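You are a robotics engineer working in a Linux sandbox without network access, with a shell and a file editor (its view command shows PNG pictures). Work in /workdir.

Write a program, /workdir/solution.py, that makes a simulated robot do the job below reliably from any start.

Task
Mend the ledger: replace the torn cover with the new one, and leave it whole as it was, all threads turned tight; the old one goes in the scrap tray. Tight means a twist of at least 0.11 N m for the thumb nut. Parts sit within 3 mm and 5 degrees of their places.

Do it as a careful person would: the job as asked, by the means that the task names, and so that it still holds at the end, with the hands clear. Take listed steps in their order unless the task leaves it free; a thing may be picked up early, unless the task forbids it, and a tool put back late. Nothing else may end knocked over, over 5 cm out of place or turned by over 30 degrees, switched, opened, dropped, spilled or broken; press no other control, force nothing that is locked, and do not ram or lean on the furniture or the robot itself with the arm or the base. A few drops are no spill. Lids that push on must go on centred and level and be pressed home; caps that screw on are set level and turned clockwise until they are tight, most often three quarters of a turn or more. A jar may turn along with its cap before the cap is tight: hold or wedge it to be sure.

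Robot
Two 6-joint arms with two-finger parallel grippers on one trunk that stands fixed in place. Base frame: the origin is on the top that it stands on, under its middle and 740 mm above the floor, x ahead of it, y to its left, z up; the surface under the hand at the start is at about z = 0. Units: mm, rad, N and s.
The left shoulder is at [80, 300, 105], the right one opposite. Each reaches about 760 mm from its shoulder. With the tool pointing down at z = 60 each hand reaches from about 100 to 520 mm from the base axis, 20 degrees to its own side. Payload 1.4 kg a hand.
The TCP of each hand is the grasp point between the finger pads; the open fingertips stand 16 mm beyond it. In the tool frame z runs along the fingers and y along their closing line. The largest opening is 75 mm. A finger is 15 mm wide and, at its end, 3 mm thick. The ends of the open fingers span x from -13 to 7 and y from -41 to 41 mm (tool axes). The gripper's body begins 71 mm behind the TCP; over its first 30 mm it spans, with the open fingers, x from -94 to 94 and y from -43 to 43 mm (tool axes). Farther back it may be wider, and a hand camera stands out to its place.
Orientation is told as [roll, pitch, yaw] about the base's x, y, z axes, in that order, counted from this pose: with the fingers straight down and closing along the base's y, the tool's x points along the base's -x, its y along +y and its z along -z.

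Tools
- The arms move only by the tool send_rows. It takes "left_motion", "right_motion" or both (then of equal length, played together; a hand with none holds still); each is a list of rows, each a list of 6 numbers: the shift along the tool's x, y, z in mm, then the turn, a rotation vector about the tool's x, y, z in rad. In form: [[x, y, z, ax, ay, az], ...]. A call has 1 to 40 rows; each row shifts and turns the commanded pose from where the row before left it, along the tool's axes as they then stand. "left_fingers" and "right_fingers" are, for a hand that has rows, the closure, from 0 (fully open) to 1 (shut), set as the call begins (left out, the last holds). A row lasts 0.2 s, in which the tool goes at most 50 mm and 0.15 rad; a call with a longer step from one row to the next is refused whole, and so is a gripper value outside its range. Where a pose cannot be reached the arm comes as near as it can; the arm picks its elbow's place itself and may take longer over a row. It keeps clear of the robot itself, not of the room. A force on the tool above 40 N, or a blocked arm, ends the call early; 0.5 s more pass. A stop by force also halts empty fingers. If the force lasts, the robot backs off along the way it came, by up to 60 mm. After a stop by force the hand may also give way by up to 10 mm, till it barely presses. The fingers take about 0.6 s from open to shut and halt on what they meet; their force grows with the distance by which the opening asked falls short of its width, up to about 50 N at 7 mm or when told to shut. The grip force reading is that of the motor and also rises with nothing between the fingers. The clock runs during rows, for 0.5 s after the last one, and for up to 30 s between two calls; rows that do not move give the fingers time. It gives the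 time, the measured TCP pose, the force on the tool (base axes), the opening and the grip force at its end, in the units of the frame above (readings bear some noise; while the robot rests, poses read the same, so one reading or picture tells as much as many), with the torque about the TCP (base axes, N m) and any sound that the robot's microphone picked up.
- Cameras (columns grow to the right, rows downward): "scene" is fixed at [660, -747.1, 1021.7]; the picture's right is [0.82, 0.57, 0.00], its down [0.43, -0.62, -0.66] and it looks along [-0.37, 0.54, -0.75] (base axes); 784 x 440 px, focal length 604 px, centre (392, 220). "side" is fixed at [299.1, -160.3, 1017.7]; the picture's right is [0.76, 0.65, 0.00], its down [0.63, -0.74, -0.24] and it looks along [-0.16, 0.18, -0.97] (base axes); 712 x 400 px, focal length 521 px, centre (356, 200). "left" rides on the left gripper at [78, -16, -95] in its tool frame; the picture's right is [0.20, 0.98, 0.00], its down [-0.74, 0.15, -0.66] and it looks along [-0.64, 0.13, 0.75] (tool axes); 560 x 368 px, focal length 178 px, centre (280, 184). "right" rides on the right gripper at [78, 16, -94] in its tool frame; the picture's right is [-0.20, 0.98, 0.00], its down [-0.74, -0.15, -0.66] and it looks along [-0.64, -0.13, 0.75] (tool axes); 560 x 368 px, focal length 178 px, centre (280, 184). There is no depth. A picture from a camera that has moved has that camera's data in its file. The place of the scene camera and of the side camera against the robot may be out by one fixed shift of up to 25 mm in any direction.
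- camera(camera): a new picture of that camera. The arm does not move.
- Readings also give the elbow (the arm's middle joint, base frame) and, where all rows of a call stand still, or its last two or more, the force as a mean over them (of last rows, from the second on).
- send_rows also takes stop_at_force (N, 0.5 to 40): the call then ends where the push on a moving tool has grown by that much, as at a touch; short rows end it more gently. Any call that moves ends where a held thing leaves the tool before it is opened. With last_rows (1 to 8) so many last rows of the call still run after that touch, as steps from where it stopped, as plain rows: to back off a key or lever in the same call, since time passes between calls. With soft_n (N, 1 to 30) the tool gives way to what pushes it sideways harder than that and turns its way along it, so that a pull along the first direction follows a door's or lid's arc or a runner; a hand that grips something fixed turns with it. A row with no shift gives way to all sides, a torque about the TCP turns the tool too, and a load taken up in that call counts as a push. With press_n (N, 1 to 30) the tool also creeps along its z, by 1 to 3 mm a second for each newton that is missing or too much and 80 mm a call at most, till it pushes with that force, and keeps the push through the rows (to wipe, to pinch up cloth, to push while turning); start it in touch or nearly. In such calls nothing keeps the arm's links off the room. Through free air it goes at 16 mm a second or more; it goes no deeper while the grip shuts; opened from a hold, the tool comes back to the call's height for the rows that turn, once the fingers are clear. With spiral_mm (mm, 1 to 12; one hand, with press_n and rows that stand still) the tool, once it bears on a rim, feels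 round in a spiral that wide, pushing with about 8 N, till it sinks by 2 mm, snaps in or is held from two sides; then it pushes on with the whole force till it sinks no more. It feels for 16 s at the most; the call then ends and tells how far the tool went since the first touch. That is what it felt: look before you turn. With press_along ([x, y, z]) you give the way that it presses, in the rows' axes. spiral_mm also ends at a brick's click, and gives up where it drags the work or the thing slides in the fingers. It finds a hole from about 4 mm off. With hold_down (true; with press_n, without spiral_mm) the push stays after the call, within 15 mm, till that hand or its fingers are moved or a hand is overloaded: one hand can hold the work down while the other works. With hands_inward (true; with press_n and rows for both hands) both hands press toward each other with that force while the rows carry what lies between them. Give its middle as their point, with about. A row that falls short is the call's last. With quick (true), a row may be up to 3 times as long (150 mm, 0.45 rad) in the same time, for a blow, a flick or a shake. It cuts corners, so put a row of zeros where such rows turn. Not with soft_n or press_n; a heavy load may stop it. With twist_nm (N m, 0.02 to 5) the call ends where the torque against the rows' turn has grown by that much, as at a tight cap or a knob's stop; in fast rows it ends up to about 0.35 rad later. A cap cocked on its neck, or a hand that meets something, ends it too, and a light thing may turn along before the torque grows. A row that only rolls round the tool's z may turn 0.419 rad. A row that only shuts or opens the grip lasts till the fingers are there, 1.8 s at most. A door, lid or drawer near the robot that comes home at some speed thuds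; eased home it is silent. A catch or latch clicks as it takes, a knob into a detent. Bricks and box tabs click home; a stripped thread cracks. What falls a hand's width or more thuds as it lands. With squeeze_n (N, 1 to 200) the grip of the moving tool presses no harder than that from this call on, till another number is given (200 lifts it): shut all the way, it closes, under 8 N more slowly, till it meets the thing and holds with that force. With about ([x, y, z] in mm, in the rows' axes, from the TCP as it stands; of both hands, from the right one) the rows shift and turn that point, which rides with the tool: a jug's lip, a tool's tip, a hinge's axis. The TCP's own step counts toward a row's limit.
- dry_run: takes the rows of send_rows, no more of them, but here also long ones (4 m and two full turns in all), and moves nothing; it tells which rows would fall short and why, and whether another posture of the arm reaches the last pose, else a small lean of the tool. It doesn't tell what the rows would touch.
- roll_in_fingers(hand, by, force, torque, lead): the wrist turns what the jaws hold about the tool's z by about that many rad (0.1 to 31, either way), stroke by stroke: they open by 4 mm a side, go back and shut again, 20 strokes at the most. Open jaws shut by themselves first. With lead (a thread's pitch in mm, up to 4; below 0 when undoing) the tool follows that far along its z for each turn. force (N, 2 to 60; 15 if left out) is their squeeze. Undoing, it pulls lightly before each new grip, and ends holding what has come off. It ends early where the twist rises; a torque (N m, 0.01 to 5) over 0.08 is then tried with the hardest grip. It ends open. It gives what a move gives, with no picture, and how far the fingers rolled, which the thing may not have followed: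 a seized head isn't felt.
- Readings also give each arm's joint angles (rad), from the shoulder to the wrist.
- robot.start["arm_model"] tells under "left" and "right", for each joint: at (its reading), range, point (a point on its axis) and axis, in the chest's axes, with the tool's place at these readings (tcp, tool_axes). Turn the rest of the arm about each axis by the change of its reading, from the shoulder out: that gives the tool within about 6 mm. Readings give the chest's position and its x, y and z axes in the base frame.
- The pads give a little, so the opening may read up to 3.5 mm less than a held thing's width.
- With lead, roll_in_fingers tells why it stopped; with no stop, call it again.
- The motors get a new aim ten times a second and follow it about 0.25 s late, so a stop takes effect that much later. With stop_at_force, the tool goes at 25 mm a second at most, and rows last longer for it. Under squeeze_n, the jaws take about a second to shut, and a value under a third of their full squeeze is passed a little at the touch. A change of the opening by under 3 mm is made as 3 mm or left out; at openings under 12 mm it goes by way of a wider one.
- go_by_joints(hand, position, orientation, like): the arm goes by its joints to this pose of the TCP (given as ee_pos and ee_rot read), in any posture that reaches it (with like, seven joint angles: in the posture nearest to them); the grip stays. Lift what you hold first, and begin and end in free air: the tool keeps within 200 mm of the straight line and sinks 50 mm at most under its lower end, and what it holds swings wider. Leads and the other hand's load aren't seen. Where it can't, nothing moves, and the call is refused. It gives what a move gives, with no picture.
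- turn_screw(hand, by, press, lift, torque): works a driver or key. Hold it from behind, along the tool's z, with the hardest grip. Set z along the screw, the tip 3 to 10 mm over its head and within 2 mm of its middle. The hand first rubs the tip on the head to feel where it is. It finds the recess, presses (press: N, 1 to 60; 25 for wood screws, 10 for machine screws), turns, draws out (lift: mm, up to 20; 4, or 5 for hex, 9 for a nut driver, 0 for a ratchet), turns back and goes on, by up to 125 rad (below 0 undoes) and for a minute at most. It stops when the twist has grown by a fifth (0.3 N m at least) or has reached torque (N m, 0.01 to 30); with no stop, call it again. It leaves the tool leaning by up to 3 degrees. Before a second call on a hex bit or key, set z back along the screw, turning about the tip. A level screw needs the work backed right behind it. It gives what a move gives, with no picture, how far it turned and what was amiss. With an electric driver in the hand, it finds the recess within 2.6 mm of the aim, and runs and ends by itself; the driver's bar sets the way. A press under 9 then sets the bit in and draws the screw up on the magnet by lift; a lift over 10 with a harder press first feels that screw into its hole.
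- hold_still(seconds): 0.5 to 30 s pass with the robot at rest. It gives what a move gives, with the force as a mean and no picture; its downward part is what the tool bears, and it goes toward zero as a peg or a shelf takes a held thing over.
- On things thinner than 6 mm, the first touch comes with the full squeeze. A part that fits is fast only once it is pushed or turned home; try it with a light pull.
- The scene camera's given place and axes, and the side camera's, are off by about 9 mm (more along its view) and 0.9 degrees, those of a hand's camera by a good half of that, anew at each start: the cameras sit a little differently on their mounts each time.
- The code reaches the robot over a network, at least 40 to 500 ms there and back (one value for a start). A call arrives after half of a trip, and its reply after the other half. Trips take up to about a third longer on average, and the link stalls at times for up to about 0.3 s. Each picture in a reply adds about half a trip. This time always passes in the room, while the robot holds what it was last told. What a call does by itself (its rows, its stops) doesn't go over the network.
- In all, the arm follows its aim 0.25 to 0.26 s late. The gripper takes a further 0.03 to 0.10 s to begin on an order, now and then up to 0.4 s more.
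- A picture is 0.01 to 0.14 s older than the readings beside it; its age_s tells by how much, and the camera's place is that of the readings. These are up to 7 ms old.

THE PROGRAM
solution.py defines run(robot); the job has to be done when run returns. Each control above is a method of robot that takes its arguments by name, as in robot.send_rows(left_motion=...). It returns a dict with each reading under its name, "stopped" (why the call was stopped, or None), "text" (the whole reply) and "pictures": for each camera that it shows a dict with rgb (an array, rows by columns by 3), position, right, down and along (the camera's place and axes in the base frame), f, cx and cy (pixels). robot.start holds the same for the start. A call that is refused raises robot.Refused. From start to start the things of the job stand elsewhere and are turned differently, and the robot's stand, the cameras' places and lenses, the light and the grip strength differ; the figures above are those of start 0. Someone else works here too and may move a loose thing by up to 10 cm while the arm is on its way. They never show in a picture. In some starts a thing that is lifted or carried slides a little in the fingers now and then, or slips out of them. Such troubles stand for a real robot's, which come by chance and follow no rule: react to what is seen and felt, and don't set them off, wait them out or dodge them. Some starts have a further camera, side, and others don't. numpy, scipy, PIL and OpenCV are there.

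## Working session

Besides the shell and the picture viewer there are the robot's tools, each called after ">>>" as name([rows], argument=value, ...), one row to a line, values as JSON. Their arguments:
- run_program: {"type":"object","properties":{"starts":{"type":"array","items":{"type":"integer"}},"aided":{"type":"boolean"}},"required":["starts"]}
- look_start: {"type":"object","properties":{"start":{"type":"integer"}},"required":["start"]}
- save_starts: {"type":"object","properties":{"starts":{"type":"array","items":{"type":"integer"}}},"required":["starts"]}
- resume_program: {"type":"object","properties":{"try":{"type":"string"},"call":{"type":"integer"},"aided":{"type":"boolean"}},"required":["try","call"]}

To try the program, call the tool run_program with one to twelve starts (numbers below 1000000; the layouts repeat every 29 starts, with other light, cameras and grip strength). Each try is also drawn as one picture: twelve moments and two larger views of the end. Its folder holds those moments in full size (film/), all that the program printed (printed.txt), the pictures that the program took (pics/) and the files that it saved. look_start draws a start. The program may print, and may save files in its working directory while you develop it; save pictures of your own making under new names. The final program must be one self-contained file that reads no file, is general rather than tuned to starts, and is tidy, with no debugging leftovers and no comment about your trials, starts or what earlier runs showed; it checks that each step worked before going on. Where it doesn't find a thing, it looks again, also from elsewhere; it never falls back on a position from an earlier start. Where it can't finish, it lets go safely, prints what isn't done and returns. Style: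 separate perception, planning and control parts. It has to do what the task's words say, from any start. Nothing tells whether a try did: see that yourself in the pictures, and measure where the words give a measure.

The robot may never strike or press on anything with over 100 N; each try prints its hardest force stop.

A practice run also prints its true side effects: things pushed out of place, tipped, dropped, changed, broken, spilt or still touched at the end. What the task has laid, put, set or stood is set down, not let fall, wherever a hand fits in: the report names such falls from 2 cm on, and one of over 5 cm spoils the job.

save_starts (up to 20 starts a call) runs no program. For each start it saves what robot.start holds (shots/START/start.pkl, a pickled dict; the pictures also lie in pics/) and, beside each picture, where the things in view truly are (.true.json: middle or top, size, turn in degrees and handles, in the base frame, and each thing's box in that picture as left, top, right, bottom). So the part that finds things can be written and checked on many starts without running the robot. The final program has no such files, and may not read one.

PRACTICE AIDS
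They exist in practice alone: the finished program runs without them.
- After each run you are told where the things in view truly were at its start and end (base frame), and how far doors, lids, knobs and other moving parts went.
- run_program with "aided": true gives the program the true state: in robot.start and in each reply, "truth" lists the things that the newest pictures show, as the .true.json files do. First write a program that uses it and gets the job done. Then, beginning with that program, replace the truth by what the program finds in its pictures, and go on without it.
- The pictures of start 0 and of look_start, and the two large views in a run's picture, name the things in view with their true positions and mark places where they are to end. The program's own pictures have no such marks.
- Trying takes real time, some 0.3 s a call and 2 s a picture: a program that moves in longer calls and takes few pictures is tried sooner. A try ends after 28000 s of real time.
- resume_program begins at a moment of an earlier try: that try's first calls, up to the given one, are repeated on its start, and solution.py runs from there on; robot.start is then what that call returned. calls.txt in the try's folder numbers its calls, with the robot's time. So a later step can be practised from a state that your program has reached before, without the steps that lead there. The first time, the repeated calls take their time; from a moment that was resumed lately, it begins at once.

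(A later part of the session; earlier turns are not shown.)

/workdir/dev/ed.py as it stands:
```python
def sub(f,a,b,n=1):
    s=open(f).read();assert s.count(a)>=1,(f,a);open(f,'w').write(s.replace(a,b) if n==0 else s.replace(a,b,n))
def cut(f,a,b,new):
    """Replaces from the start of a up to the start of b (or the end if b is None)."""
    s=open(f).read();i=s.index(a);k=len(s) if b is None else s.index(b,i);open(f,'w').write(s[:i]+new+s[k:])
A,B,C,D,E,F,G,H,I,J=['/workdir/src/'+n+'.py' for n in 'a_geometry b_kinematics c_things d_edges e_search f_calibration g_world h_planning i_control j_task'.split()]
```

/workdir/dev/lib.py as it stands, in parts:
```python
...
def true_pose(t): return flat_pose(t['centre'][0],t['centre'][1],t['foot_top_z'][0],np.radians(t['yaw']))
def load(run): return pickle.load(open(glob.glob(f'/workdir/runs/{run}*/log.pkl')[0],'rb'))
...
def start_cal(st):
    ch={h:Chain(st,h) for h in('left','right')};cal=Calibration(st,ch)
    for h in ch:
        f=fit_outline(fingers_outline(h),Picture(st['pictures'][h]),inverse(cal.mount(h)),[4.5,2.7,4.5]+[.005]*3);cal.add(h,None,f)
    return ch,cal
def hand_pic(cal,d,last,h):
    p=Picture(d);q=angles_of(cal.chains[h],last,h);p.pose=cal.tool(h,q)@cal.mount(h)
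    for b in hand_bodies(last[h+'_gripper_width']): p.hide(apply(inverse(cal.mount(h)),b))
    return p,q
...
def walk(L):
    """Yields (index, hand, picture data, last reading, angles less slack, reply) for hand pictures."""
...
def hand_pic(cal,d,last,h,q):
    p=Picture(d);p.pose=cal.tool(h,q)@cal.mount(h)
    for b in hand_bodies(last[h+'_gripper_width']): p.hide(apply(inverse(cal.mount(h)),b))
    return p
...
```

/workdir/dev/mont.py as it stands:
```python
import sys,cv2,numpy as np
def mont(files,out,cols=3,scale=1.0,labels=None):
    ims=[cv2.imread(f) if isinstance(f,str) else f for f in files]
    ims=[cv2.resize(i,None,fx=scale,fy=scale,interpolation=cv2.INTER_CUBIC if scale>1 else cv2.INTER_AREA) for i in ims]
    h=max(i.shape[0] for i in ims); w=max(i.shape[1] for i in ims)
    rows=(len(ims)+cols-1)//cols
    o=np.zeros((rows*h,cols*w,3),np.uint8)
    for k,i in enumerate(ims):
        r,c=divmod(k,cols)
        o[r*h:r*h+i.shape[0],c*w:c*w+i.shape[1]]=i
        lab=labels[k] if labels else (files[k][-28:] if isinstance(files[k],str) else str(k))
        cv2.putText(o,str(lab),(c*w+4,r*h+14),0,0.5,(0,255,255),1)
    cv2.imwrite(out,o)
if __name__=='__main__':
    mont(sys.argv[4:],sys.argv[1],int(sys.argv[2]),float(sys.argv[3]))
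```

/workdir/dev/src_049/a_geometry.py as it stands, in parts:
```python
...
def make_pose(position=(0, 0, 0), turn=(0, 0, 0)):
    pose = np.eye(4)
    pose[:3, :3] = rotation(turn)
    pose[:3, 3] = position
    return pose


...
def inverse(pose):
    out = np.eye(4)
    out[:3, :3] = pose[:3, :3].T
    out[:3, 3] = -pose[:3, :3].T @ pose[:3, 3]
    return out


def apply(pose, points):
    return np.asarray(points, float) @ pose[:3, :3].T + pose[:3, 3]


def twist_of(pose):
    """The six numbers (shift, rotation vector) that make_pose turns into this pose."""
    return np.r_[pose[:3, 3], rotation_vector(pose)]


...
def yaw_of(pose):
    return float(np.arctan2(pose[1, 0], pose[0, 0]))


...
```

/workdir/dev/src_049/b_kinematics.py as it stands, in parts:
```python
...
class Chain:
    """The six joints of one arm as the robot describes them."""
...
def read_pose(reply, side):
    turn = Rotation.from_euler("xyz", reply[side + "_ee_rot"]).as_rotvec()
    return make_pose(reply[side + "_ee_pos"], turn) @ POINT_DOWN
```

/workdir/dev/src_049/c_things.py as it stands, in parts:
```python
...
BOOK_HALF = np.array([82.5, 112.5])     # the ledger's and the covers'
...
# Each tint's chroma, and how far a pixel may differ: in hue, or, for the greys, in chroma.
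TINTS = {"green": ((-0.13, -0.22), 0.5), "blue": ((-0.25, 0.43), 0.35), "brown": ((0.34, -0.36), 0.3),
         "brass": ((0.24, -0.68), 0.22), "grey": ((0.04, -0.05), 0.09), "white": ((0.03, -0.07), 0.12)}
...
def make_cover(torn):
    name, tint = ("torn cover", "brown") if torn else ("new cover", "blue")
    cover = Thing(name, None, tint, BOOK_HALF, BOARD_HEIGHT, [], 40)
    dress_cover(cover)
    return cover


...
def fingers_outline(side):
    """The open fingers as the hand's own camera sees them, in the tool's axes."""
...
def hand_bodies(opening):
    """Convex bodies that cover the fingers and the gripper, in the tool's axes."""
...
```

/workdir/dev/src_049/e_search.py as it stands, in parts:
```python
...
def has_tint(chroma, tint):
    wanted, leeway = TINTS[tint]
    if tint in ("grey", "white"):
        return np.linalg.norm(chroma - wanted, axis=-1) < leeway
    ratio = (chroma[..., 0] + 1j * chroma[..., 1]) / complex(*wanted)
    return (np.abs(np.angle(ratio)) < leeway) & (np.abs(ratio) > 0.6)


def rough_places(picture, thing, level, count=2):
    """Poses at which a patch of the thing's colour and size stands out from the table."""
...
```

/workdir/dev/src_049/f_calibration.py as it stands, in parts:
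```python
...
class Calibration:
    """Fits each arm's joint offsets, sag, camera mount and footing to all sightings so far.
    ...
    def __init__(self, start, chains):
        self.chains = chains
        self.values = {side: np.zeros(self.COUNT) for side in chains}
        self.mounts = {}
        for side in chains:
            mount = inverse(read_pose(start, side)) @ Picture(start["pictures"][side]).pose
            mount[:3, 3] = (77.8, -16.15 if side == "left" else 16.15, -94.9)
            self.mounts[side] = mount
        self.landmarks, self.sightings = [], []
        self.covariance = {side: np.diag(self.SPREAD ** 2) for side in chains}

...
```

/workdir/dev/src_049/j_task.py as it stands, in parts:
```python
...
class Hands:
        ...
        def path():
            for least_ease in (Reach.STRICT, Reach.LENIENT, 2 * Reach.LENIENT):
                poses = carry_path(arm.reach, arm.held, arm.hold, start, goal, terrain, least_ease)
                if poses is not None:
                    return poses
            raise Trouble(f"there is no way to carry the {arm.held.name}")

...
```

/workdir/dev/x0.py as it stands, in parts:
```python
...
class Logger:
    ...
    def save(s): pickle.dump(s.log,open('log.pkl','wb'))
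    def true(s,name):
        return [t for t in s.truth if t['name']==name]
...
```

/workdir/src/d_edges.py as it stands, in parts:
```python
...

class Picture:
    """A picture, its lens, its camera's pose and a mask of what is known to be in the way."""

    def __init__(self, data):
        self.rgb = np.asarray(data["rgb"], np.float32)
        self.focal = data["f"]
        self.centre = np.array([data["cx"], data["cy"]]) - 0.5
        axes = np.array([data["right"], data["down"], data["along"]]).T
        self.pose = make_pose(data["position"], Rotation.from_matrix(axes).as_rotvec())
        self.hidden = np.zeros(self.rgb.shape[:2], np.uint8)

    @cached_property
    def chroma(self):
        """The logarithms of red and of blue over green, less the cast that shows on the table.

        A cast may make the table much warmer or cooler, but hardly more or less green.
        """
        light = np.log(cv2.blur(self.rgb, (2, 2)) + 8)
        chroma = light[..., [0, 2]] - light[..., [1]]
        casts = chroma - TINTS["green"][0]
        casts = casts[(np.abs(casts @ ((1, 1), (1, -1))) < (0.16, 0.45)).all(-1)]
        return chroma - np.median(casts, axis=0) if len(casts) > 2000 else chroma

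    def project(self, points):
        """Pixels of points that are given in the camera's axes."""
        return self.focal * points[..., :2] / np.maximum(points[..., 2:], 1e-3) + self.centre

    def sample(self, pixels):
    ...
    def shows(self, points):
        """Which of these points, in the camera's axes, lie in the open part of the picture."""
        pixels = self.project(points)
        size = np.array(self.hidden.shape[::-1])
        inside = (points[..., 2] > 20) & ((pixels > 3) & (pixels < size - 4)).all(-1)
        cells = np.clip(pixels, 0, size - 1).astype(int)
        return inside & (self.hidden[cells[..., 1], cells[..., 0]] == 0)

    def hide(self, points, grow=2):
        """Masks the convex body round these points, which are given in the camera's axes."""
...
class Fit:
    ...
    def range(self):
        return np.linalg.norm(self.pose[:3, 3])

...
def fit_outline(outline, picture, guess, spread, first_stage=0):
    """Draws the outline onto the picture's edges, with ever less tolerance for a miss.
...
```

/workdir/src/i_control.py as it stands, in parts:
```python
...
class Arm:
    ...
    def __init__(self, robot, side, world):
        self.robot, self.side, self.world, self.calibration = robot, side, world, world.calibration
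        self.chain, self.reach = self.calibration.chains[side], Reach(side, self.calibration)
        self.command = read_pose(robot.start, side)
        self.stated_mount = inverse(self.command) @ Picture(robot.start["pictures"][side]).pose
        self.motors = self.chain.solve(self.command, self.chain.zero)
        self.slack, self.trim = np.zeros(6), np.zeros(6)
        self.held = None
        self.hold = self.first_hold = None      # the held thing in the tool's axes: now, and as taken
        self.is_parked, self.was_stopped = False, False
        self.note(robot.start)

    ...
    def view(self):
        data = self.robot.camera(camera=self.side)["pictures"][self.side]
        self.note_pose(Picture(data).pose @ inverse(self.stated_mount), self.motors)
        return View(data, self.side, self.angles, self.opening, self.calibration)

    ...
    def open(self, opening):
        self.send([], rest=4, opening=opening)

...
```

>>> save_starts(starts=[1120,1121,1122,1123,1124,1125,1126,1127,1128,1129,1130,1131,1132,1133,1134,1135,1136,1137,1138,1139])

```text
shots/1120: start.pkl, pics/000_scene.true.json, pics/000_right.true.json, pics/000_left.true.json, pics/000_side.true.json
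shots/1121: start.pkl, pics/000_scene.true.json, pics/000_right.true.json, pics/000_left.true.json, pics/000_side.true.json
shots/1122: start.pkl, pics/000_scene.true.json, pics/000_right.true.json, pics/000_left.true.json, pics/000_side.true.json
shots/1123: start.pkl, pics/000_scene.true.json, pics/000_right.true.json, pics/000_left.true.json, pics/000_side.true.json
shots/1124: start.pkl, pics/000_scene.true.json, pics/000_right.true.json, pics/000_left.true.json, pics/000_side.true.json
shots/1125: start.pkl, pics/000_scene.true.json, pics/000_right.true.json, pics/000_left.true.json, pics/000_side.true.json
shots/1126: start.pkl, pics/000_scene.true.json, pics/000_right.true.json, pics/000_left.true.json, pics/000_side.true.json
shots/1127: start.pkl, pics/000_scene.true.json, pics/000_right.true.json, pics/000_left.true.json, pics/000_side.true.json
shots/1128: start.pkl, pics/000_scene.true.json, pics/000_right.true.json, pics/000_left.true.json, pics/000_side.true.json
shots/1129: start.pkl, pics/000_scene.true.json, pics/000_right.true.json, pics/000_left.true.json, pics/000_side.true.json
shots/1130: start.pkl, pics/000_scene.true.json, pics/000_right.true.json, pics/000_left.true.json, pics/000_side.true.json
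shots/1131: start.pkl, pics/000_scene.true.json, pics/000_right.true.json, pics/000_left.true.json, pics/000_side.true.json
shots/1132: start.pkl, pics/000_scene.true.json, pics/000_right.true.json, pics/000_left.true.json, pics/000_side.true.json
shots/1133: start.pkl, pics/000_scene.true.json, pics/000_right.true.json, pics/000_left.true.json, pics/000_side.true.json
shots/1134: start.pkl, pics/000_scene.true.json, pics/000_right.true.json, pics/000_left.true.json, pics/000_side.true.json
shots/1135: start.pkl, pics/000_scene.true.json, pics/000_right.true.json, pics/000_left.true.json, pics/000_side.true.json
shots/1136: start.pkl, pics/000_scene.true.json, pics/000_right.true.json, pics/000_left.true.json, pics/000_side.true.json
shots/1137: start.pkl, pics/000_scene.true.json, pics/000_right.true.json, pics/000_left.true.json, pics/000_side.true.json
shots/1138: start.pkl, pics/000_scene.true.json, pics/000_right.true.json, pics/000_left.true.json, pics/000_side.true.json
shots/1139: start.pkl, pics/000_scene.true.json, pics/000_right.true.json, pics/000_left.true.json, pics/000_side.true.json
```

>>> save_starts(starts=[1140,1141,1142,1143,1144,1145,1146,1147,1148,1149,1150,1151,1152,1153,1154,1155,1156,1157,1158,1159])

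```text
shots/1140: start.pkl, pics/000_scene.true.json, pics/000_right.true.json, pics/000_left.true.json, pics/000_side.true.json
shots/1141: start.pkl, pics/000_scene.true.json, pics/000_right.true.json, pics/000_left.true.json, pics/000_side.true.json
shots/1142: start.pkl, pics/000_scene.true.json, pics/000_right.true.json, pics/000_left.true.json, pics/000_side.true.json
shots/1143: start.pkl, pics/000_scene.true.json, pics/000_right.true.json, pics/000_left.true.json, pics/000_side.true.json
shots/1144: start.pkl, pics/000_scene.true.json, pics/000_right.true.json, pics/000_left.true.json, pics/000_side.true.json
shots/1145: start.pkl, pics/000_scene.true.json, pics/000_right.true.json, pics/000_left.true.json, pics/000_side.true.json
shots/1146: start.pkl, pics/000_scene.true.json, pics/000_right.true.json, pics/000_left.true.json, pics/000_side.true.json
shots/1147: start.pkl, pics/000_scene.true.json, pics/000_right.true.json, pics/000_left.true.json, pics/000_side.true.json
shots/1148: start.pkl, pics/000_scene.true.json, pics/000_right.true.json, pics/000_left.true.json, pics/000_side.true.json
shots/1149: start.pkl, pics/000_scene.true.json, pics/000_right.true.json, pics/000_left.true.json, pics/000_side.true.json
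shots/1150: start.pkl, pics/000_scene.true.json, pics/000_right.true.json, pics/000_left.true.json, pics/000_side.true.json
shots/1151: start.pkl, pics/000_scene.true.json, pics/000_right.true.json, pics/000_left.true.json, pics/000_side.true.json
shots/1152: start.pkl, pics/000_scene.true.json, pics/000_right.true.json, pics/000_left.true.json, pics/000_side.true.json
shots/1153: start.pkl, pics/000_scene.true.json, pics/000_right.true.json, pics/000_left.true.json, pics/000_side.true.json
shots/1154: start.pkl, pics/000_scene.true.json, pics/000_right.true.json, pics/000_left.true.json, pics/000_side.true.json
shots/1155: start.pkl, pics/000_scene.true.json, pics/000_right.true.json, pics/000_left.true.json, pics/000_side.true.json
shots/1156: start.pkl, pics/000_scene.true.json, pics/000_right.true.json, pics/000_left.true.json, pics/000_side.true.json
shots/1157: start.pkl, pics/000_scene.true.json, pics/000_right.true.json, pics/000_left.true.json, pics/000_side.true.json
shots/1158: start.pkl, pics/000_scene.true.json, pics/000_right.true.json, pics/000_left.true.json, pics/000_side.true.json
shots/1159: start.pkl, pics/000_scene.true.json, pics/000_right.true.json, pics/000_left.true.json, pics/000_side.true.json
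```

>>> save_starts(starts=[1160,1161,1162,1163,1164,1165,1166,1167,1168,1169,1170,1171,1172,1173,1174,1175,1176,1177,1178,1179])

```text
shots/1160: start.pkl, pics/000_scene.true.json, pics/000_right.true.json, pics/000_left.true.json, pics/000_side.true.json
shots/1161: start.pkl, pics/000_scene.true.json, pics/000_right.true.json, pics/000_left.true.json, pics/000_side.true.json
shots/1162: start.pkl, pics/000_scene.true.json, pics/000_right.true.json, pics/000_left.true.json, pics/000_side.true.json
shots/1163: start.pkl, pics/000_scene.true.json, pics/000_right.true.json, pics/000_left.true.json, pics/000_side.true.json
shots/1164: start.pkl, pics/000_scene.true.json, pics/000_right.true.json, pics/000_left.true.json, pics/000_side.true.json
shots/1165: start.pkl, pics/000_scene.true.json, pics/000_right.true.json, pics/000_left.true.json, pics/000_side.true.json
shots/1166: start.pkl, pics/000_scene.true.json, pics/000_right.true.json, pics/000_left.true.json, pics/000_side.true.json
shots/1167: start.pkl, pics/000_scene.true.json, pics/000_right.true.json, pics/000_left.true.json, pics/000_side.true.json
shots/1168: start.pkl, pics/000_scene.true.json, pics/000_right.true.json, pics/000_left.true.json, pics/000_side.true.json
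shots/1169: start.pkl, pics/000_scene.true.json, pics/000_right.true.json, pics/000_left.true.json, pics/000_side.true.json
shots/1170: start.pkl, pics/000_scene.true.json, pics/000_right.true.json, pics/000_left.true.json, pics/000_side.true.json
shots/1171: start.pkl, pics/000_scene.true.json, pics/000_right.true.json, pics/000_left.true.json, pics/000_side.true.json
shots/1172: start.pkl, pics/000_scene.true.json, pics/000_right.true.json, pics/000_left.true.json, pics/000_side.true.json
shots/1173: start.pkl, pics/000_scene.true.json, pics/000_right.true.json, pics/000_left.true.json, pics/000_side.true.json
shots/1174: start.pkl, pics/000_scene.true.json, pics/000_right.true.json, pics/000_left.true.json, pics/000_side.true.json
shots/1175: start.pkl, pics/000_scene.true.json, pics/000_right.true.json, pics/000_left.true.json, pics/000_side.true.json
shots/1176: start.pkl, pics/000_scene.true.json, pics/000_right.true.json, pics/000_left.true.json, pics/000_side.true.json
shots/1177: start.pkl, pics/000_scene.true.json, pics/000_right.true.json, pics/000_left.true.json, pics/000_side.true.json
shots/1178: start.pkl, pics/000_scene.true.json, pics/000_right.true.json, pics/000_left.true.json, pics/000_side.true.json
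shots/1179: start.pkl, pics/000_scene.true.json, pics/000_right.true.json, pics/000_left.true.json, pics/000_side.true.json
```

>>> save_starts(starts=[1180,1181,1182,1183,1184,1185,1186,1187,1188,1189,1190,1191,1192,1193,1194,1195,1196,1197,1198,1199])

```text
shots/1180: start.pkl, pics/000_scene.true.json, pics/000_right.true.json, pics/000_left.true.json, pics/000_side.true.json
shots/1181: start.pkl, pics/000_scene.true.json, pics/000_right.true.json, pics/000_left.true.json, pics/000_side.true.json
shots/1182: start.pkl, pics/000_scene.true.json, pics/000_right.true.json, pics/000_left.true.json, pics/000_side.true.json
shots/1183: start.pkl, pics/000_scene.true.json, pics/000_right.true.json, pics/000_left.true.json, pics/000_side.true.json
shots/1184: start.pkl, pics/000_scene.true.json, pics/000_right.true.json, pics/000_left.true.json, pics/000_side.true.json
shots/1185: start.pkl, pics/000_scene.true.json, pics/000_right.true.json, pics/000_left.true.json, pics/000_side.true.json
shots/1186: start.pkl, pics/000_scene.true.json, pics/000_right.true.json, pics/000_left.true.json, pics/000_side.true.json
shots/1187: start.pkl, pics/000_scene.true.json, pics/000_right.true.json, pics/000_left.true.json, pics/000_side.true.json
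shots/1188: start.pkl, pics/000_scene.true.json, pics/000_right.true.json, pics/000_left.true.json, pics/000_side.true.json
shots/1189: start.pkl, pics/000_scene.true.json, pics/000_right.true.json, pics/000_left.true.json, pics/000_side.true.json
shots/1190: start.pkl, pics/000_scene.true.json, pics/000_right.true.json, pics/000_left.true.json, pics/000_side.true.json
shots/1191: start.pkl, pics/000_scene.true.json, pics/000_right.true.json, pics/000_left.true.json, pics/000_side.true.json
shots/1192: start.pkl, pics/000_scene.true.json, pics/000_right.true.json, pics/000_left.true.json, pics/000_side.true.json
shots/1193: start.pkl, pics/000_scene.true.json, pics/000_right.true.json, pics/000_left.true.json, pics/000_side.true.json
shots/1194: start.pkl, pics/000_scene.true.json, pics/000_right.true.json, pics/000_left.true.json, pics/000_side.true.json
shots/1195: start.pkl, pics/000_scene.true.json, pics/000_right.true.json, pics/000_left.true.json, pics/000_side.true.json
shots/1196: start.pkl, pics/000_scene.true.json, pics/000_right.true.json, pics/000_left.true.json, pics/000_side.true.json
shots/1197: start.pkl, pics/000_scene.true.json, pics/000_right.true.json, pics/000_left.true.json, pics/000_side.true.json
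shots/1198: start.pkl, pics/000_scene.true.json, pics/000_right.true.json, pics/000_left.true.json, pics/000_side.true.json
shots/1199: start.pkl, pics/000_scene.true.json, pics/000_right.true.json, pics/000_left.true.json, pics/000_side.true.json
```

```bash
cd /workdir/dev && ls ../shots | wc -l && cat > q53.py <<'E'
from lib import *
rows=[]
for d in sorted(glob.glob('/workdir/shots/*'),key=lambda d:int(d.split('/')[-1])):
    s=int(d.split('/')[-1]);st=pickle.load(open(d+'/start.pkl','rb'))
    for h in('left','right'):
        p=Picture(st['pictures'][h]);l=np.log(cv2.blur(p.rgb,(2,2))+8);ch=l[...,[0,2]]-l[...,[1]];cast=(ch-p.chroma)[0,0]
        tab=has_tint(p.chroma,'green');tab=ndimage.binary_erosion(tab,iterations=4);g=p.rgb[...,1]
        noise=np.median(np.abs(g-cv2.blur(g,(3,3)))[tab]) if tab.any() else np.nan
        gx=np.hypot(*np.gradient(cv2.GaussianBlur(g,(0,0),.5)));gb=np.hypot(*np.gradient(cv2.GaussianBlur(g,(0,0),2)))
        sharp=np.percentile(gx,99)/np.percentile(gb,99)
        mount=inverse(read_pose(st,h))@p.pose
        cal=Calibration(st,{x:Chain(st,x) for x in('left','right')})
        f=fit_outline(fingers_outline(h),p,inverse(cal.mount(h)),(4.5,2.7,4.5)+(.005,)*3)
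        rows.append((s,h=='left',cast@(1,1),cast@(1,-1),np.median(g[tab]) if tab.any() else np.nan,noise,sharp,tab.sum(),p.focal,f.share,np.linalg.norm(twist_of(cal.mount(h)@f.pose)[:3]),(p.rgb.max(-1)>250).mean()))
R=np.array(rows,float);np.save('cams.npy',R)
for k,n in enumerate('sum diff bright noise sharp table f fingers mountoff saturated'.split(),2):
    o=np.argsort(R[:,k]);o=o[~np.isnan(R[o,k])];fm=lambda i:'%d%s:%.3g'%(R[i,0],'l' if R[i,1] else 'r',R[i,k])
    print(n,'median %.3g'%np.nanmedian(R[:,k]),'| low',*map(fm,o[:5]),'| high',*map(fm,o[::-1][:5]))
E
python q53.py
```

```text
240
sum median 0.0175 | low 1092l:-0.0576 8r:-0.0563 1074l:-0.0528 1197r:-0.0516 1117r:-0.0485 | high 1036l:0.134 1062l:0.114 1028l:0.102 1039l:0.0938 1165r:0.0925
diff median -0.00435 | low 29r:-0.201 1106r:-0.177 1097l:-0.173 1050r:-0.166 1085r:-0.158 | high 1036l:0.275 1000l:0.226 1048l:0.188 1087r:0.175 1145l:0.167
bright median 135 | low 0l:77 1080l:82 1179l:84 19l:85 1111r:89 | high 39r:202 1000r:199 1147r:199 1163r:193 6r:192
noise median 0.667 | low 1004r:0.333 27r:0.333 22r:0.333 1129r:0.333 1183r:0.333 | high 32l:1.33 1023l:1.33 1117l:1.33 1010r:1.33 1143r:1.33
sharp median 2.27 | low 21r:1.66 1094r:1.69 16r:1.72 1152r:1.72 1171r:1.72 | high 1107r:3.04 1104l:3 1084l:2.97 1102l:2.96 1019l:2.91
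table median 3.9e+04 | low 29l:1.06e+04 0l:1.06e+04 1073l:1.08e+04 1044l:1.1e+04 1102l:1.11e+04 | high 1129r:6.88e+04 1158r:6.71e+04 1013r:6.69e+04 1187r:6.61e+04 27r:6.46e+04
f median 178 | low 0l:178 0r:178 1l:178 1r:178 2l:178 | high 1199r:178 1199l:178 1198r:178 1198l:178 1197r:178
fingers median 1 | low 29l:0.984 1121l:0.984 1131l:0.984 1066l:0.984 1045l:0.984 | high 19r:1 19l:1 18r:1 18l:1 17r:1
mountoff median 5.96 | low 1102r:1.05 0l:1.12 1095r:1.13 1151l:1.13 1178l:1.22 | high 1038l:15.5 22r:15.4 1181r:15.3 1188l:14.5 11l:14.2
saturated median 0.00682 | low 19l:0 22l:0 31r:0 1168r:0 1181r:0 | high 1134l:0.193 39r:0.185 1163r:0.171 1059l:0.169 37l:0.119
```

```bash
cd /workdir && python - <<'E'
import sys;sys.path.insert(0,'dev')
from ed import *
sub(D,'''        casts = chroma - TINTS["green"][0]
        casts = casts[(np.abs(casts @ ((1, 1), (1, -1))) < (0.16, 0.45)).all(-1)]
        return chroma - np.median(casts, axis=0) if len(casts) > 2000 else chroma
''','''        for leeway in ((0.2, 0.5), (0.15, 0.15)):
            casts = chroma - TINTS["green"][0]
            casts = casts[(np.abs(casts @ ((1, 1), (1, -1))) < leeway).all(-1)]
            if len(casts) > 2000:
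                chroma -= np.median(casts, axis=0)
        return chroma
''')
E
grep -l "slipped" runs/*/printed.txt | grep -v 048_ | while read f; do d=$(dirname $f); if ! grep -q INJECT $d/trace.txt 2>/dev/null; then echo "$d: $(grep slipped $f | tr '\n' ';')"; fi; done | awk -F'start' '{split($2,a,":"); if(!(a[1] in s)){s[a[1]]=1; print}}'; ls -d runs/*_start* | sed 's/.*start//' | sort -un | wc -l; cd dev; python q53.py | head -2; python - <<'E'
import numpy as np
R=np.load('cams.npy');L=R[(R[:,1]==1)&(R[:,0]>=1000)]
for k,n,s in((6,'blur',1),(5,'noise',-1),(4,'dark',1),(4,'bright',-1),(3,'cool',1)): print(n,[(int(r[0]),round(r[k],2)) for r in L[np.argsort(s*L[:,k])[:5]].tolist()])
E
```

```text
runs/011_start4:     raise Slipped(f"it slipped from the {self.side} hand");<run_path>.Slipped: it slipped from the left hand;
runs/013_start5: the thumb nut slipped from the left hand;the thumb nut slipped from the left hand;the thumb nut slipped from the left hand;the thumb nut slipped from the left hand;
runs/019_start3: the torn cover slipped from the left hand;
runs/019_start6: the torn cover slipped from the left hand;
runs/023_start0: the torn cover slipped from the left hand;
runs/027_start20: the thumb nut slipped from the left hand;
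runs/027_start21: the new cover slipped from the left hand;
runs/027_start25: the new cover slipped from the right hand;
runs/032_start24: the thumb nut slipped from the left hand;
runs/033_start32: the thumb nut slipped from the left hand;
runs/037_start52: the new cover slipped from the right hand;
runs/037_start54: the torn cover slipped from the left hand;the new cover slipped from the right hand;
runs/037_start59: the thumb nut slipped from the left hand;the thumb nut slipped from the left hand;
runs/041_start108: the torn cover slipped from the left hand;
runs/042_start116: the torn cover slipped from the left hand;
runs/042_start135: the thumb nut slipped from the left hand;
runs/042_start137: the new cover slipped from the left hand;
runs/043_start123: the new cover slipped from the left hand;
runs/045_start149: the thumb nut slipped from the left hand;
runs/045_start156: the thumb nut slipped from the left hand;the torn cover slipped from the left hand;the new cover slipped from the right hand;
runs/046_start159: the torn cover slipped from the left hand;
runs/046_start166: the new cover slipped from the left hand;
136
sum median 0.0176 | low 1092l:-0.0592 8r:-0.0572 1074l:-0.0535 1197r:-0.0532 1117r:-0.0494 | high 1036l:0.185 1000l:0.178 1062l:0.122 1028l:0.104 1165r:0.101
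diff median -0.00504 | low 29r:-0.202 1106r:-0.179 1097l:-0.172 1050r:-0.167 1085r:-0.159 | high 1036l:0.267 1048l:0.189 1087r:0.175 1145l:0.167 1019l:0.148
blur [(1198, 1.74), (1101, 1.82), (1139, 1.83), (1049, 1.84), (1197, 1.85)]
noise [(1023, 1.33), (1117, 1.33), (1002, 1.33), (1021, 1.22), (1053, 1.22)]
dark [(1080, 82.0), (1179, 84.0), (1066, 89.0), (1111, 91.0), (1131, 91.0)]
bright [(1003, 183.0), (1118, 181.0), (1103, 178.0), (1193, 177.0), (1147, 174.0)]
cool [(1097, -0.17), (1084, -0.14), (1071, -0.14), (1144, -0.11), (1085, -0.11)]
```

```bash
cd /workdir/dev && cat > q54.py <<'E'
from lib import *
ims=[];lab=[]
for s,h in((1036,'left'),(1000,'left'),(1062,'left'),(1134,'left'),(1198,'left'),(1080,'left')):
    st=pickle.load(open(f'/workdir/shots/{s}/start.pkl','rb'));p=Picture(st['pictures'][h]);im=p.rgb.astype(np.uint8)[:,:,::-1].copy()
    cs,_=cv2.findContours(ndimage.binary_opening(has_tint(p.chroma,'green'),iterations=2).astype(np.uint8),1,1);cv2.drawContours(im,cs,-1,(255,0,255),1)
    cs,_=cv2.findContours(ndimage.binary_opening(has_tint(p.chroma,'grey'),iterations=2).astype(np.uint8),1,1);cv2.drawContours(im,cs,-1,(0,255,255),1)
    ims.append(im[:280]);lab.append(str(s))
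mont(ims,'/workdir/view/m.png',2,1,lab)
E
python q54.py && echo ok
```

```text
ok
```

View /workdir/view/m.png

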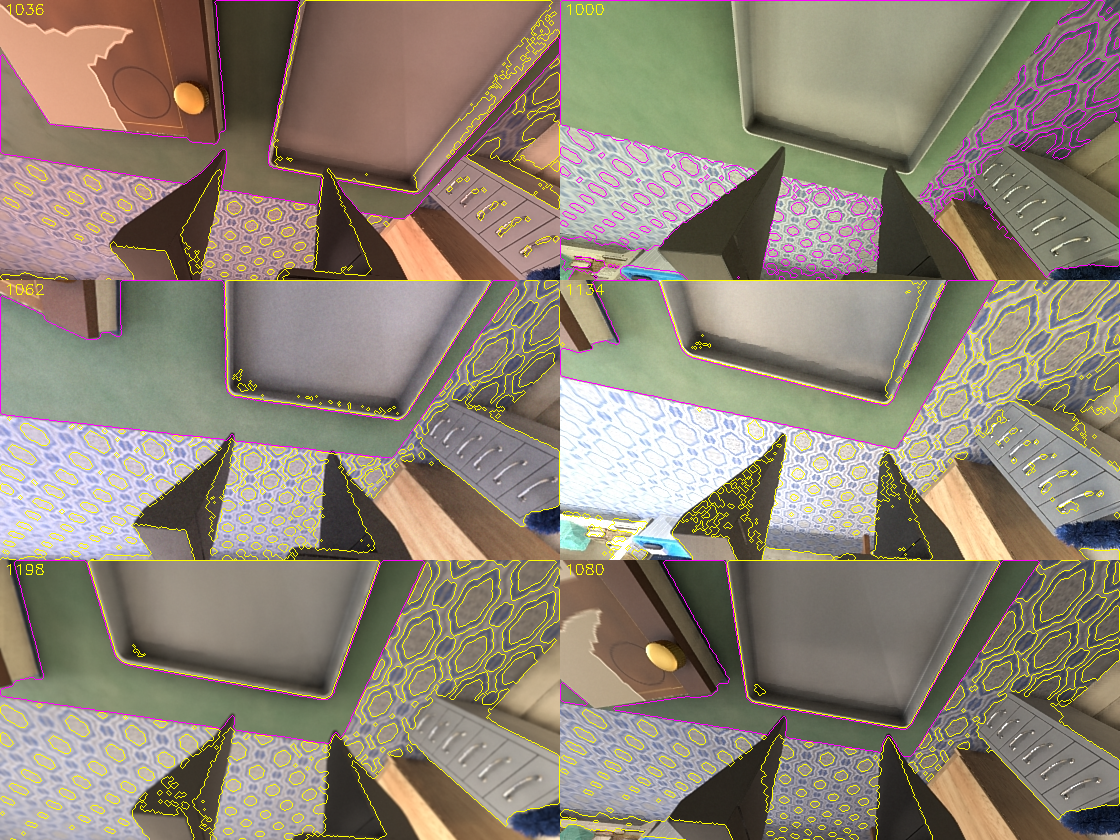

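```bash
cd /workdir && python - <<'E'
import sys;sys.path.insert(0,'dev')
from ed import *
cut(D,'''        """The logarithms of red and of blue over green, less''','''    def project(self, points):''','''        """The logarithms of red and of blue over green, less the cast that shows on the table.

        Whatever the cast, the table is the greenest of the large things in view.
        """
        light = np.log(cv2.blur(self.rgb, (2, 2)) + 8)
        chroma = light[..., [0, 2]] - light[..., [1]]
        samples = chroma[::2, ::2].reshape(-1, 2)
        samples = samples[np.abs(samples @ (1, -1)) < 0.65]
        table = np.median(samples[np.argsort(samples.sum(1))[:len(samples) // 20]], axis=0)
        for _ in range(3):
            table = np.median(samples[np.linalg.norm(samples - table, axis=1) < 0.1], axis=0)
        return chroma - table + TINTS["green"][0]

''')
E
cd dev && cat > q55.py <<'E'
from lib import *
import json
rows={k:[] for k in('tray','torn','new','nut','cast')}
for d in sorted(glob.glob('/workdir/shots/*'),key=lambda d:int(d.split('/')[-1])):
    s=int(d.split('/')[-1]);st=pickle.load(open(d+'/start.pkl','rb'))
    for h in('left','right','scene','side'):
        p=Picture(st['pictures'][h]);l=np.log(cv2.blur(p.rgb,(2,2))+8);ch=l[...,[0,2]]-l[...,[1]];rows['cast'].append((s,h,(ch-p.chroma)[0,0]))
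        if h in('scene','side'): continue
        T=json.load(open(f'{d}/pics/000_{h}.true.json'));T=T if isinstance(T,list) else T.get('things',T)
        for b in hand_bodies(75): p.hide(apply(inverse(p.pose)@read_pose(st,h),b),8)
        for t in T:
            k={'scrap tray':'tray','torn cover':'torn','new cover':'new'}.get(t['name'])
            if not k: continue
            X=inverse(p.pose)@true_pose(t);g=np.linspace(-.6,.6,15);pts=apply(X,[(*BOOK_HALF*(x,y),4) for x in g for y in g]);pts=pts[p.shows(pts)]
            if len(pts)<60 or np.linalg.norm(pts,axis=1).mean()>330: continue
            c,r=p.project(pts).astype(int).T;tint={'tray':'grey','torn':'brown','new':'blue'}[k]
            rows[k].append((s,h,np.median(p.chroma[r,c],0),has_tint(p.chroma[r,c],tint).mean()))
for k,v in rows.items():
    if not v: continue
    m=np.array([x[2] for x in v]);med=np.median(m,0);o=np.argsort(-np.linalg.norm(m-med,axis=1))
    print(k,len(v),med,'sd',m.std(0),[(v[i][0],v[i][1],np.round(m[i],2).tolist()) for i in o[:7]])
    if k!='cast': o=np.argsort([x[3] for x in v]);print('    share',[(v[i][0],round(float(v[i][3]),2)) for i in o[:8]])
E
python q55.py 2>&1 | cut -c1-420
```

```text
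(no output)
```

```bash
cd /workdir/dev && python q55.py > o.txt 2>&1; echo rc $?; cut -c1-500 o.txt; free -g | head -2
```

```text
rc 137
               total        used        free      shared  buff/cache   available
Mem:               3           0           3           0           0           3bash: 19693 Killed                     python q55.py > o.txt 2>&1
```

```bash
cd /workdir/dev && sed -i 's/(ch-p.chroma)\[0,0\]))/(ch-p.chroma)[0,0].copy()))/' q55.py && python q55.py > o.txt 2>&1; echo rc $?; sed -E 's/([0-9]\.[0-9]{2})[0-9]+/\1/g' o.txt | cut -c1-500
```

```text
rc 0
tray 189 [ 0.02 -0.05] sd [0.01 0.02] [(1063, 'left', [-0.0, 0.0]), (1041, 'left', [-0.0, -0.01]), (1157, 'left', [0.0, -0.01]), (1001, 'left', [-0.0, -0.02]), (1168, 'left', [0.01, -0.09]), (1196, 'left', [0.01, -0.02]), (1051, 'left', [0.01, -0.02])]
    share [(1041, 0.98), (1063, 0.99), (0, 1.0), (1, 1.0), (6, 1.0), (7, 1.0), (2, 1.0), (5, 1.0)]
torn 34 [ 0.23 -0.2 ] sd [0.03 0.04] [(1181, 'left', [0.29, -0.28]), (1123, 'left', [0.28, -0.27]), (1175, 'left', [0.18, -0.13]), (36, 'left', [0.18, -0.15]), (21, 'left', [0.27, -0.27]), (1160, 'left', [0.2, -0.15]), (1094, 'left', [0.26, -0.25])]
    share [(1175, 0.02), (36, 0.03), (1160, 0.04), (1080, 0.1), (1059, 0.11), (1167, 0.26), (1015, 0.26), (1131, 0.3)]
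new 182 [-0.25  0.42] sd [0.01 0.02] [(7, 'right', [-0.21, 0.34]), (1174, 'right', [-0.21, 0.35]), (1058, 'right', [-0.2, 0.36]), (1000, 'right', [-0.24, 0.34]), (1106, 'right', [-0.23, 0.35]), (1048, 'right', [-0.22, 0.36]), (1193, 'right', [-0.23, 0.36])]
    share [(1080, 0.64), (7, 0.65), (1145, 0.67), (1109, 0.69), (1138, 0.7), (1167, 0.71), (1048, 0.72), (1106, 0.72)]
cast 960 [ 0. -0.] sd [0.04 0.04] [(1036, 'left', [0.22, -0.04]), (1145, 'scene', [0.17, -0.13]), (1123, 'scene', [-0.16, 0.09]), (29, 'right', [-0.09, 0.11]), (1106, 'right', [-0.05, 0.13]), (33, 'scene', [-0.14, 0.02]), (1048, 'left', [0.12, -0.06])]
```

```bash
cd /workdir/dev && cat > q56.py <<'E'
from lib import *
runs=[d.split('/')[-1] for d in sorted(glob.glob('/workdir/runs/04[1568]_start*'))+['/workdir/runs/050_start189']]
sets={'old':(0.34,-0.36),'mid':(0.28,-0.28),'low':(0.24,-0.24)};res={k:[] for k in sets}
torn=make_cover(True)
for run in runs:
    try: L=load(run)[:26]
    except Exception: continue
    tr=[t for t in L[0][2]['truth'] if t['name']=='torn cover']
    if not tr: continue
    ch,cal=start_cal(L[0][2]);cnt={k:0 for k in sets}
    for i,h,d,last,q,r in list(walk(L))[:10]:
        p=hand_pic(cal,d,last,h,q)
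        for k,v in sets.items():
            TINTS['brown']=(v,0.3);pl=rough_places(p,torn,27)
            cnt[k]+=any(np.linalg.norm(x[:2,3]-tr[0]['centre'][:2])<45 and abs(np.sin(yaw_of(x)-np.radians(tr[0]['yaw'])))<.3 for x in pl)
    for k in sets: res[k].append(cnt[k])
for k in sets: print(k,np.mean(res[k]),sorted(res[k])[:10])
E
python q56.py
```

```text
old 7.469387755102041 [6, 6, 6, 6, 6, 6, 7, 7, 7, 7]
mid 7.469387755102041 [6, 6, 6, 6, 7, 7, 7, 7, 7, 7]
low 7.673469387755102 [6, 6, 6, 7, 7, 7, 7, 7, 7, 7]
```

```bash
cd /workdir && python - <<'E'
import sys;sys.path.insert(0,'dev')
from ed import *
cut(D,'''    @cached_property
    def chroma(self):''','''    def project(self, points):''','''    @cached_property
    def chroma(self):
        return chroma_of(self.rgb)

''')
sub(D,'''class Picture:
''','''def chroma_of(rgb):
    """The logarithms of red and of blue over green."""
    light = np.log(cv2.blur(rgb, (2, 2)) + 8)
    return light[..., [0, 2]] - light[..., [1]]


def without_cast(rgb):
    """Gives the table its usual colour. Whatever the cast, it is the greenest large thing in view."""
    samples = chroma_of(rgb)[::2, ::2].reshape(-1, 2)
    samples = samples[np.abs(samples @ (1, -1)) < 0.65]
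    table = np.median(samples[np.argsort(samples.sum(1))[:len(samples) // 20]], axis=0)
    for _ in range(3):
        table = np.median(samples[np.linalg.norm(samples - table, axis=1) < 0.1], axis=0)
    red, blue = np.exp(TINTS["green"][0] - table)
    return (rgb + 8) * np.float32((red, 1, blue)) - 8


def camera_pose(data):
    axes = np.array([data["right"], data["down"], data["along"]]).T
    return make_pose(data["position"], Rotation.from_matrix(axes).as_rotvec())


class Picture:
''')
sub(D,'''        self.rgb = np.asarray(data["rgb"], np.float32)
''','''        self.rgb = without_cast(np.asarray(data["rgb"], np.float32))
''')
sub(D,'''        axes = np.array([data["right"], data["down"], data["along"]]).T
        self.pose = make_pose(data["position"], Rotation.from_matrix(axes).as_rotvec())
''','''        self.pose = camera_pose(data)
''')
sub(F,'''Picture(start["pictures"][side]).pose''','''camera_pose(start["pictures"][side])''')
sub(I,'''Picture(robot.start["pictures"][side]).pose''','''camera_pose(robot.start["pictures"][side])''')
sub(I,'''Picture(data).pose''','''camera_pose(data)''')
sub(C,'''"brown": ((0.34, -0.36), 0.3)''','''"brown": ((0.26, -0.27), 0.3)''')
E
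cd dev; cat > q52.py <<'E'
from lib import *
from PIL import Image
worst=[]
for d in sorted(glob.glob('/workdir/runs/04[589]_start*')):
  for cam in('left','right'):
    est=[];fs=sorted(glob.glob(f'{d}/pics/*_{cam}.png'))
    for f in fs:
        rgb=np.asarray(Image.open(f).convert('RGB'),np.float32);est.append(np.log((rgb[0,0]+8)/(without_cast(rgb)[0,0]+8))[[0,2]])
    est=np.array(est);dev=np.abs(est-np.median(est,0)).max(1);worst.append((dev.max(),fs[dev.argmax()][14:]))
print(sorted(worst)[::-1][:6]);t=time.time();without_cast(rgb);print(time.time()-t)
E
python q52.py
```

```text
[(np.float32(0.09532715), '048_start178/pics/201_left.png'), (np.float32(0.06528871), '048_start171/pics/246_left.png'), (np.float32(0.059090905), '048_start174/pics/195_left.png'), (np.float32(0.056678705), '048_start180/pics/478_left.png'), (np.float32(0.055695698), '045_start151/pics/292_left.png'), (np.float32(0.05409888), '045_start156/pics/435_left.png')]
0.008803367614746094
```

```bash
cd /workdir && for r in 027_start20 032_start24 033_start32 037_start59 042_start135 045_start149 045_start156; do echo "== $r"; grep -n -B7 -A12 "nut slipped" runs/$r/trace.txt | grep -E "==|!!|sight . thumb|held" | sed -E 's/ ([0-9]+\/[01]\.[0-9]+ ?)+/ /' | cut -c1-170 | head -9; done; cat dev/q44.py
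```

```text
== 027_start20
66- 71 == put_aside t=220 left
67- 71 == carry t=220 left
68- 73 held thumb nut [-0.3 -0.3 0.1 | 0.0 -0.0 -0.0] <348 76 39 y91 t0> <207 76 57 y-146 t1>
70: 74 !! trouble the thumb nut slipped from the left hand
71- 74 == clear_hands t=225
74- 76 == find t=228 thumb nut
76- 79 sight l thumb nut False   
77- 81 sight l thumb nut False   
78- 85 sight l thumb nut False   
== 032_start24
78-104 sight l thumb nut True  (411.2 40.2 0.0 y-2.1 t0.0) <415 32 0 y150 t0> <168 44 39 y-152 t0>
79-106 sight l thumb nut True  (411.4 40.2 0.0 y-2.1 t0.0) <415 32 0 y150 t0> <168 44 39 y-152 t0>
82-112 == carry t=1040 left
83-114 held thumb nut [0.1 -0.0 -0.7 | 0.0 -1.1 -0.0] <416 33 12 y151 t0> <168 44 39 y-152 t0>
85:115 !! trouble the thumb nut slipped from the left hand
86-115 == clear_hands t=1047
89-117 == find t=1050 thumb nut
91-120 sight l thumb nut True  (320.7 63.2 43.0 y44.0 t0.0) <328 55 39 y-135 t0> <168 44 39 y-152 t0>
92-120 == recover_nut t=1056 1
== 033_start32
192-230 held thumb nut [0.5 -0.2 -0.3 | 0.0 -0.1 0.0] <421 103 0 y160 t0> <117 80 11 y98 t0>
194-231   send l {} (168.1 72.5 65.8 y-112.7 t0.1) lag [0.0 0.0 0.0 | 0.0 0.0 0.0] F [ 0.1 -1.6  0. ] M [-0.03  0.05  0.01] w 17.8 STOP row 13 (left hand): the held thing
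195-231 !! trouble the left arm did not get where it was sent
196-231 == clear_hands t=613
197-231 == put_aside t=613 left
198-231 == carry t=613 left
199:232 !! trouble the thumb nut slipped from the left hand
202-234 == find t=618 thumb nut
204-237 sight l thumb nut True  (171.2 61.3 9.1 y-112.8 t0.0) <421 103 0 y160 t0> <161 58 0 y66 t0>
== 037_start59
121-139 == put_aside t=492 left
122-139 == carry t=492 left
123-141 held thumb nut [-0.6 -0.1 -1.2 | 0.0 -1.3 -0.0] <290 24 57 y-151 t1> <105 131 0 y138 t0>
125:143 !! trouble the thumb nut slipped from the left hand
126-143 == clear_hands t=500
129-145 == find t=504 thumb nut
131-148 sight l thumb nut True  (296.5 46.5 0.0 y-1.7 t0.0) <313 46 0 y157 t0> <105 131 0 y138 t0>
132-148 == recover_nut t=509 1
133-148 == pick_nut t=509 thumb nut
== 042_start135
263-319 sight l thumb nut True  (464.5 243.1 0.0 y5.4 t0.0) <477 240 0 y115 t0> <280 106 39 y-152 t0>
264-321 sight l thumb nut True  (463.8 243.0 0.0 y5.4 t0.0) <477 240 0 y115 t0> <280 106 39 y-152 t0>
267-327 == carry t=978 left
268-329 held thumb nut [0.1 -0.2 0.2 | 0.0 -0.8 -0.0] <475 239 9 y115 t1> <280 106 39 y-152 t0>
270:330 !! trouble the thumb nut slipped from the left hand
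271-330 == clear_hands t=985
274-332 == find t=988 thumb nut
276-335 sight l thumb nut True  (449.6 212.6 -0.0 y15.7 t0.0) <462 209 0 y134 t0> <280 106 39 y-152 t0>
278-335 == recover_nut t=992 1
== 045_start149
232-263 sight l thumb nut True  (139.6 110.3 0.0 y-92.0 t0.0) <426 157 0 y112 t0> <146 107 0 y63 t0>
233-265 sight l thumb nut True  (139.6 110.2 0.0 y-92.0 t0.0) <426 157 0 y112 t0> <146 107 0 y63 t0>
236-268 == carry t=774 left
237-270 held thumb nut [0.7 0.1 1.1 | -0.0 0.2 -0.0] <426 157 0 y112 t0> <146 108 12 y63 t0>
239:271 !! trouble the thumb nut slipped from the left hand
240-271 == clear_hands t=779
243-273 == find t=783 thumb nut
245-276 sight l thumb nut True  (125.4 107.7 -0.0 y-114.1 t0.0) <426 157 0 y112 t0> <132 104 0 y56 t0>
247-276 == recover_nut t=788 0
== 045_start156
122-136 == put_aside t=454 left
123-136 == carry t=454 left
124:137 !! trouble the thumb nut slipped from the left hand
125-137 == clear_hands t=456
128-138 == find t=458 thumb nut
130-141 sight l thumb nut True  (280.8 143.7 46.0 y80.3 t0.0) <270 147 45 y-125 t0> <130 161 0 y150 t0>
132-141 == recover_nut t=466 1
133-141 == take_nut_off t=466 1
134-141 == reach_round_nut t=466 1
from show import *
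def crop(run,c,R=45):
    L,F=fits_of(run);fs=[f for f in F if f['call']==c];f=max(fs,key=lambda f:f['matched']*f['share']**2);o,p=rebuild(L,f);u,v=p.project(apply(f['pose'],(0,0,10)))
    u=np.clip(u,R,560-R);v=np.clip(v,R,368-R)
    return draw(o,p,f['pose'],4,.9,(int(u-R),int(v-R),int(u+R),int(v+R))),f"{run[-3:]} {c} {f['matched']}/{f['share']:.2f}"
X=[crop('048_start172',c) for c in(139,143)]+[crop('048_start179',c) for c in(338,341,343,351)]+[crop('048_start180',c) for c in(149,151)]
mont([x[0] for x in X],'/workdir/view/m.png',4,1,[x[1] for x in X])
j=job_at('048_start172',139);w=j.world;n=w.nuts[1];T=w.terrain(n);print(P(n.pose),P(w.ledger.pose),(inverse(w.ledger.pose)@n.pose)[:3,3])
for r in j.reaches:
    for yaw in r.bearing(n.pose[:3,3])+np.linspace(-2,2,29):
        g=down_pose(n.pose[:3,3]+(0,0,NUT_GRIP),yaw);h=apply(g,hand_points(NUT_OPENING))
        if T.clearance(h)>-3: print(r.side,'%.0f ease %.2f tight %.0f clear %.1f'%(np.degrees(yaw),r.ease(g,shift(z=45)@g),T.tight().headroom(h),T.clearance(h)))
```

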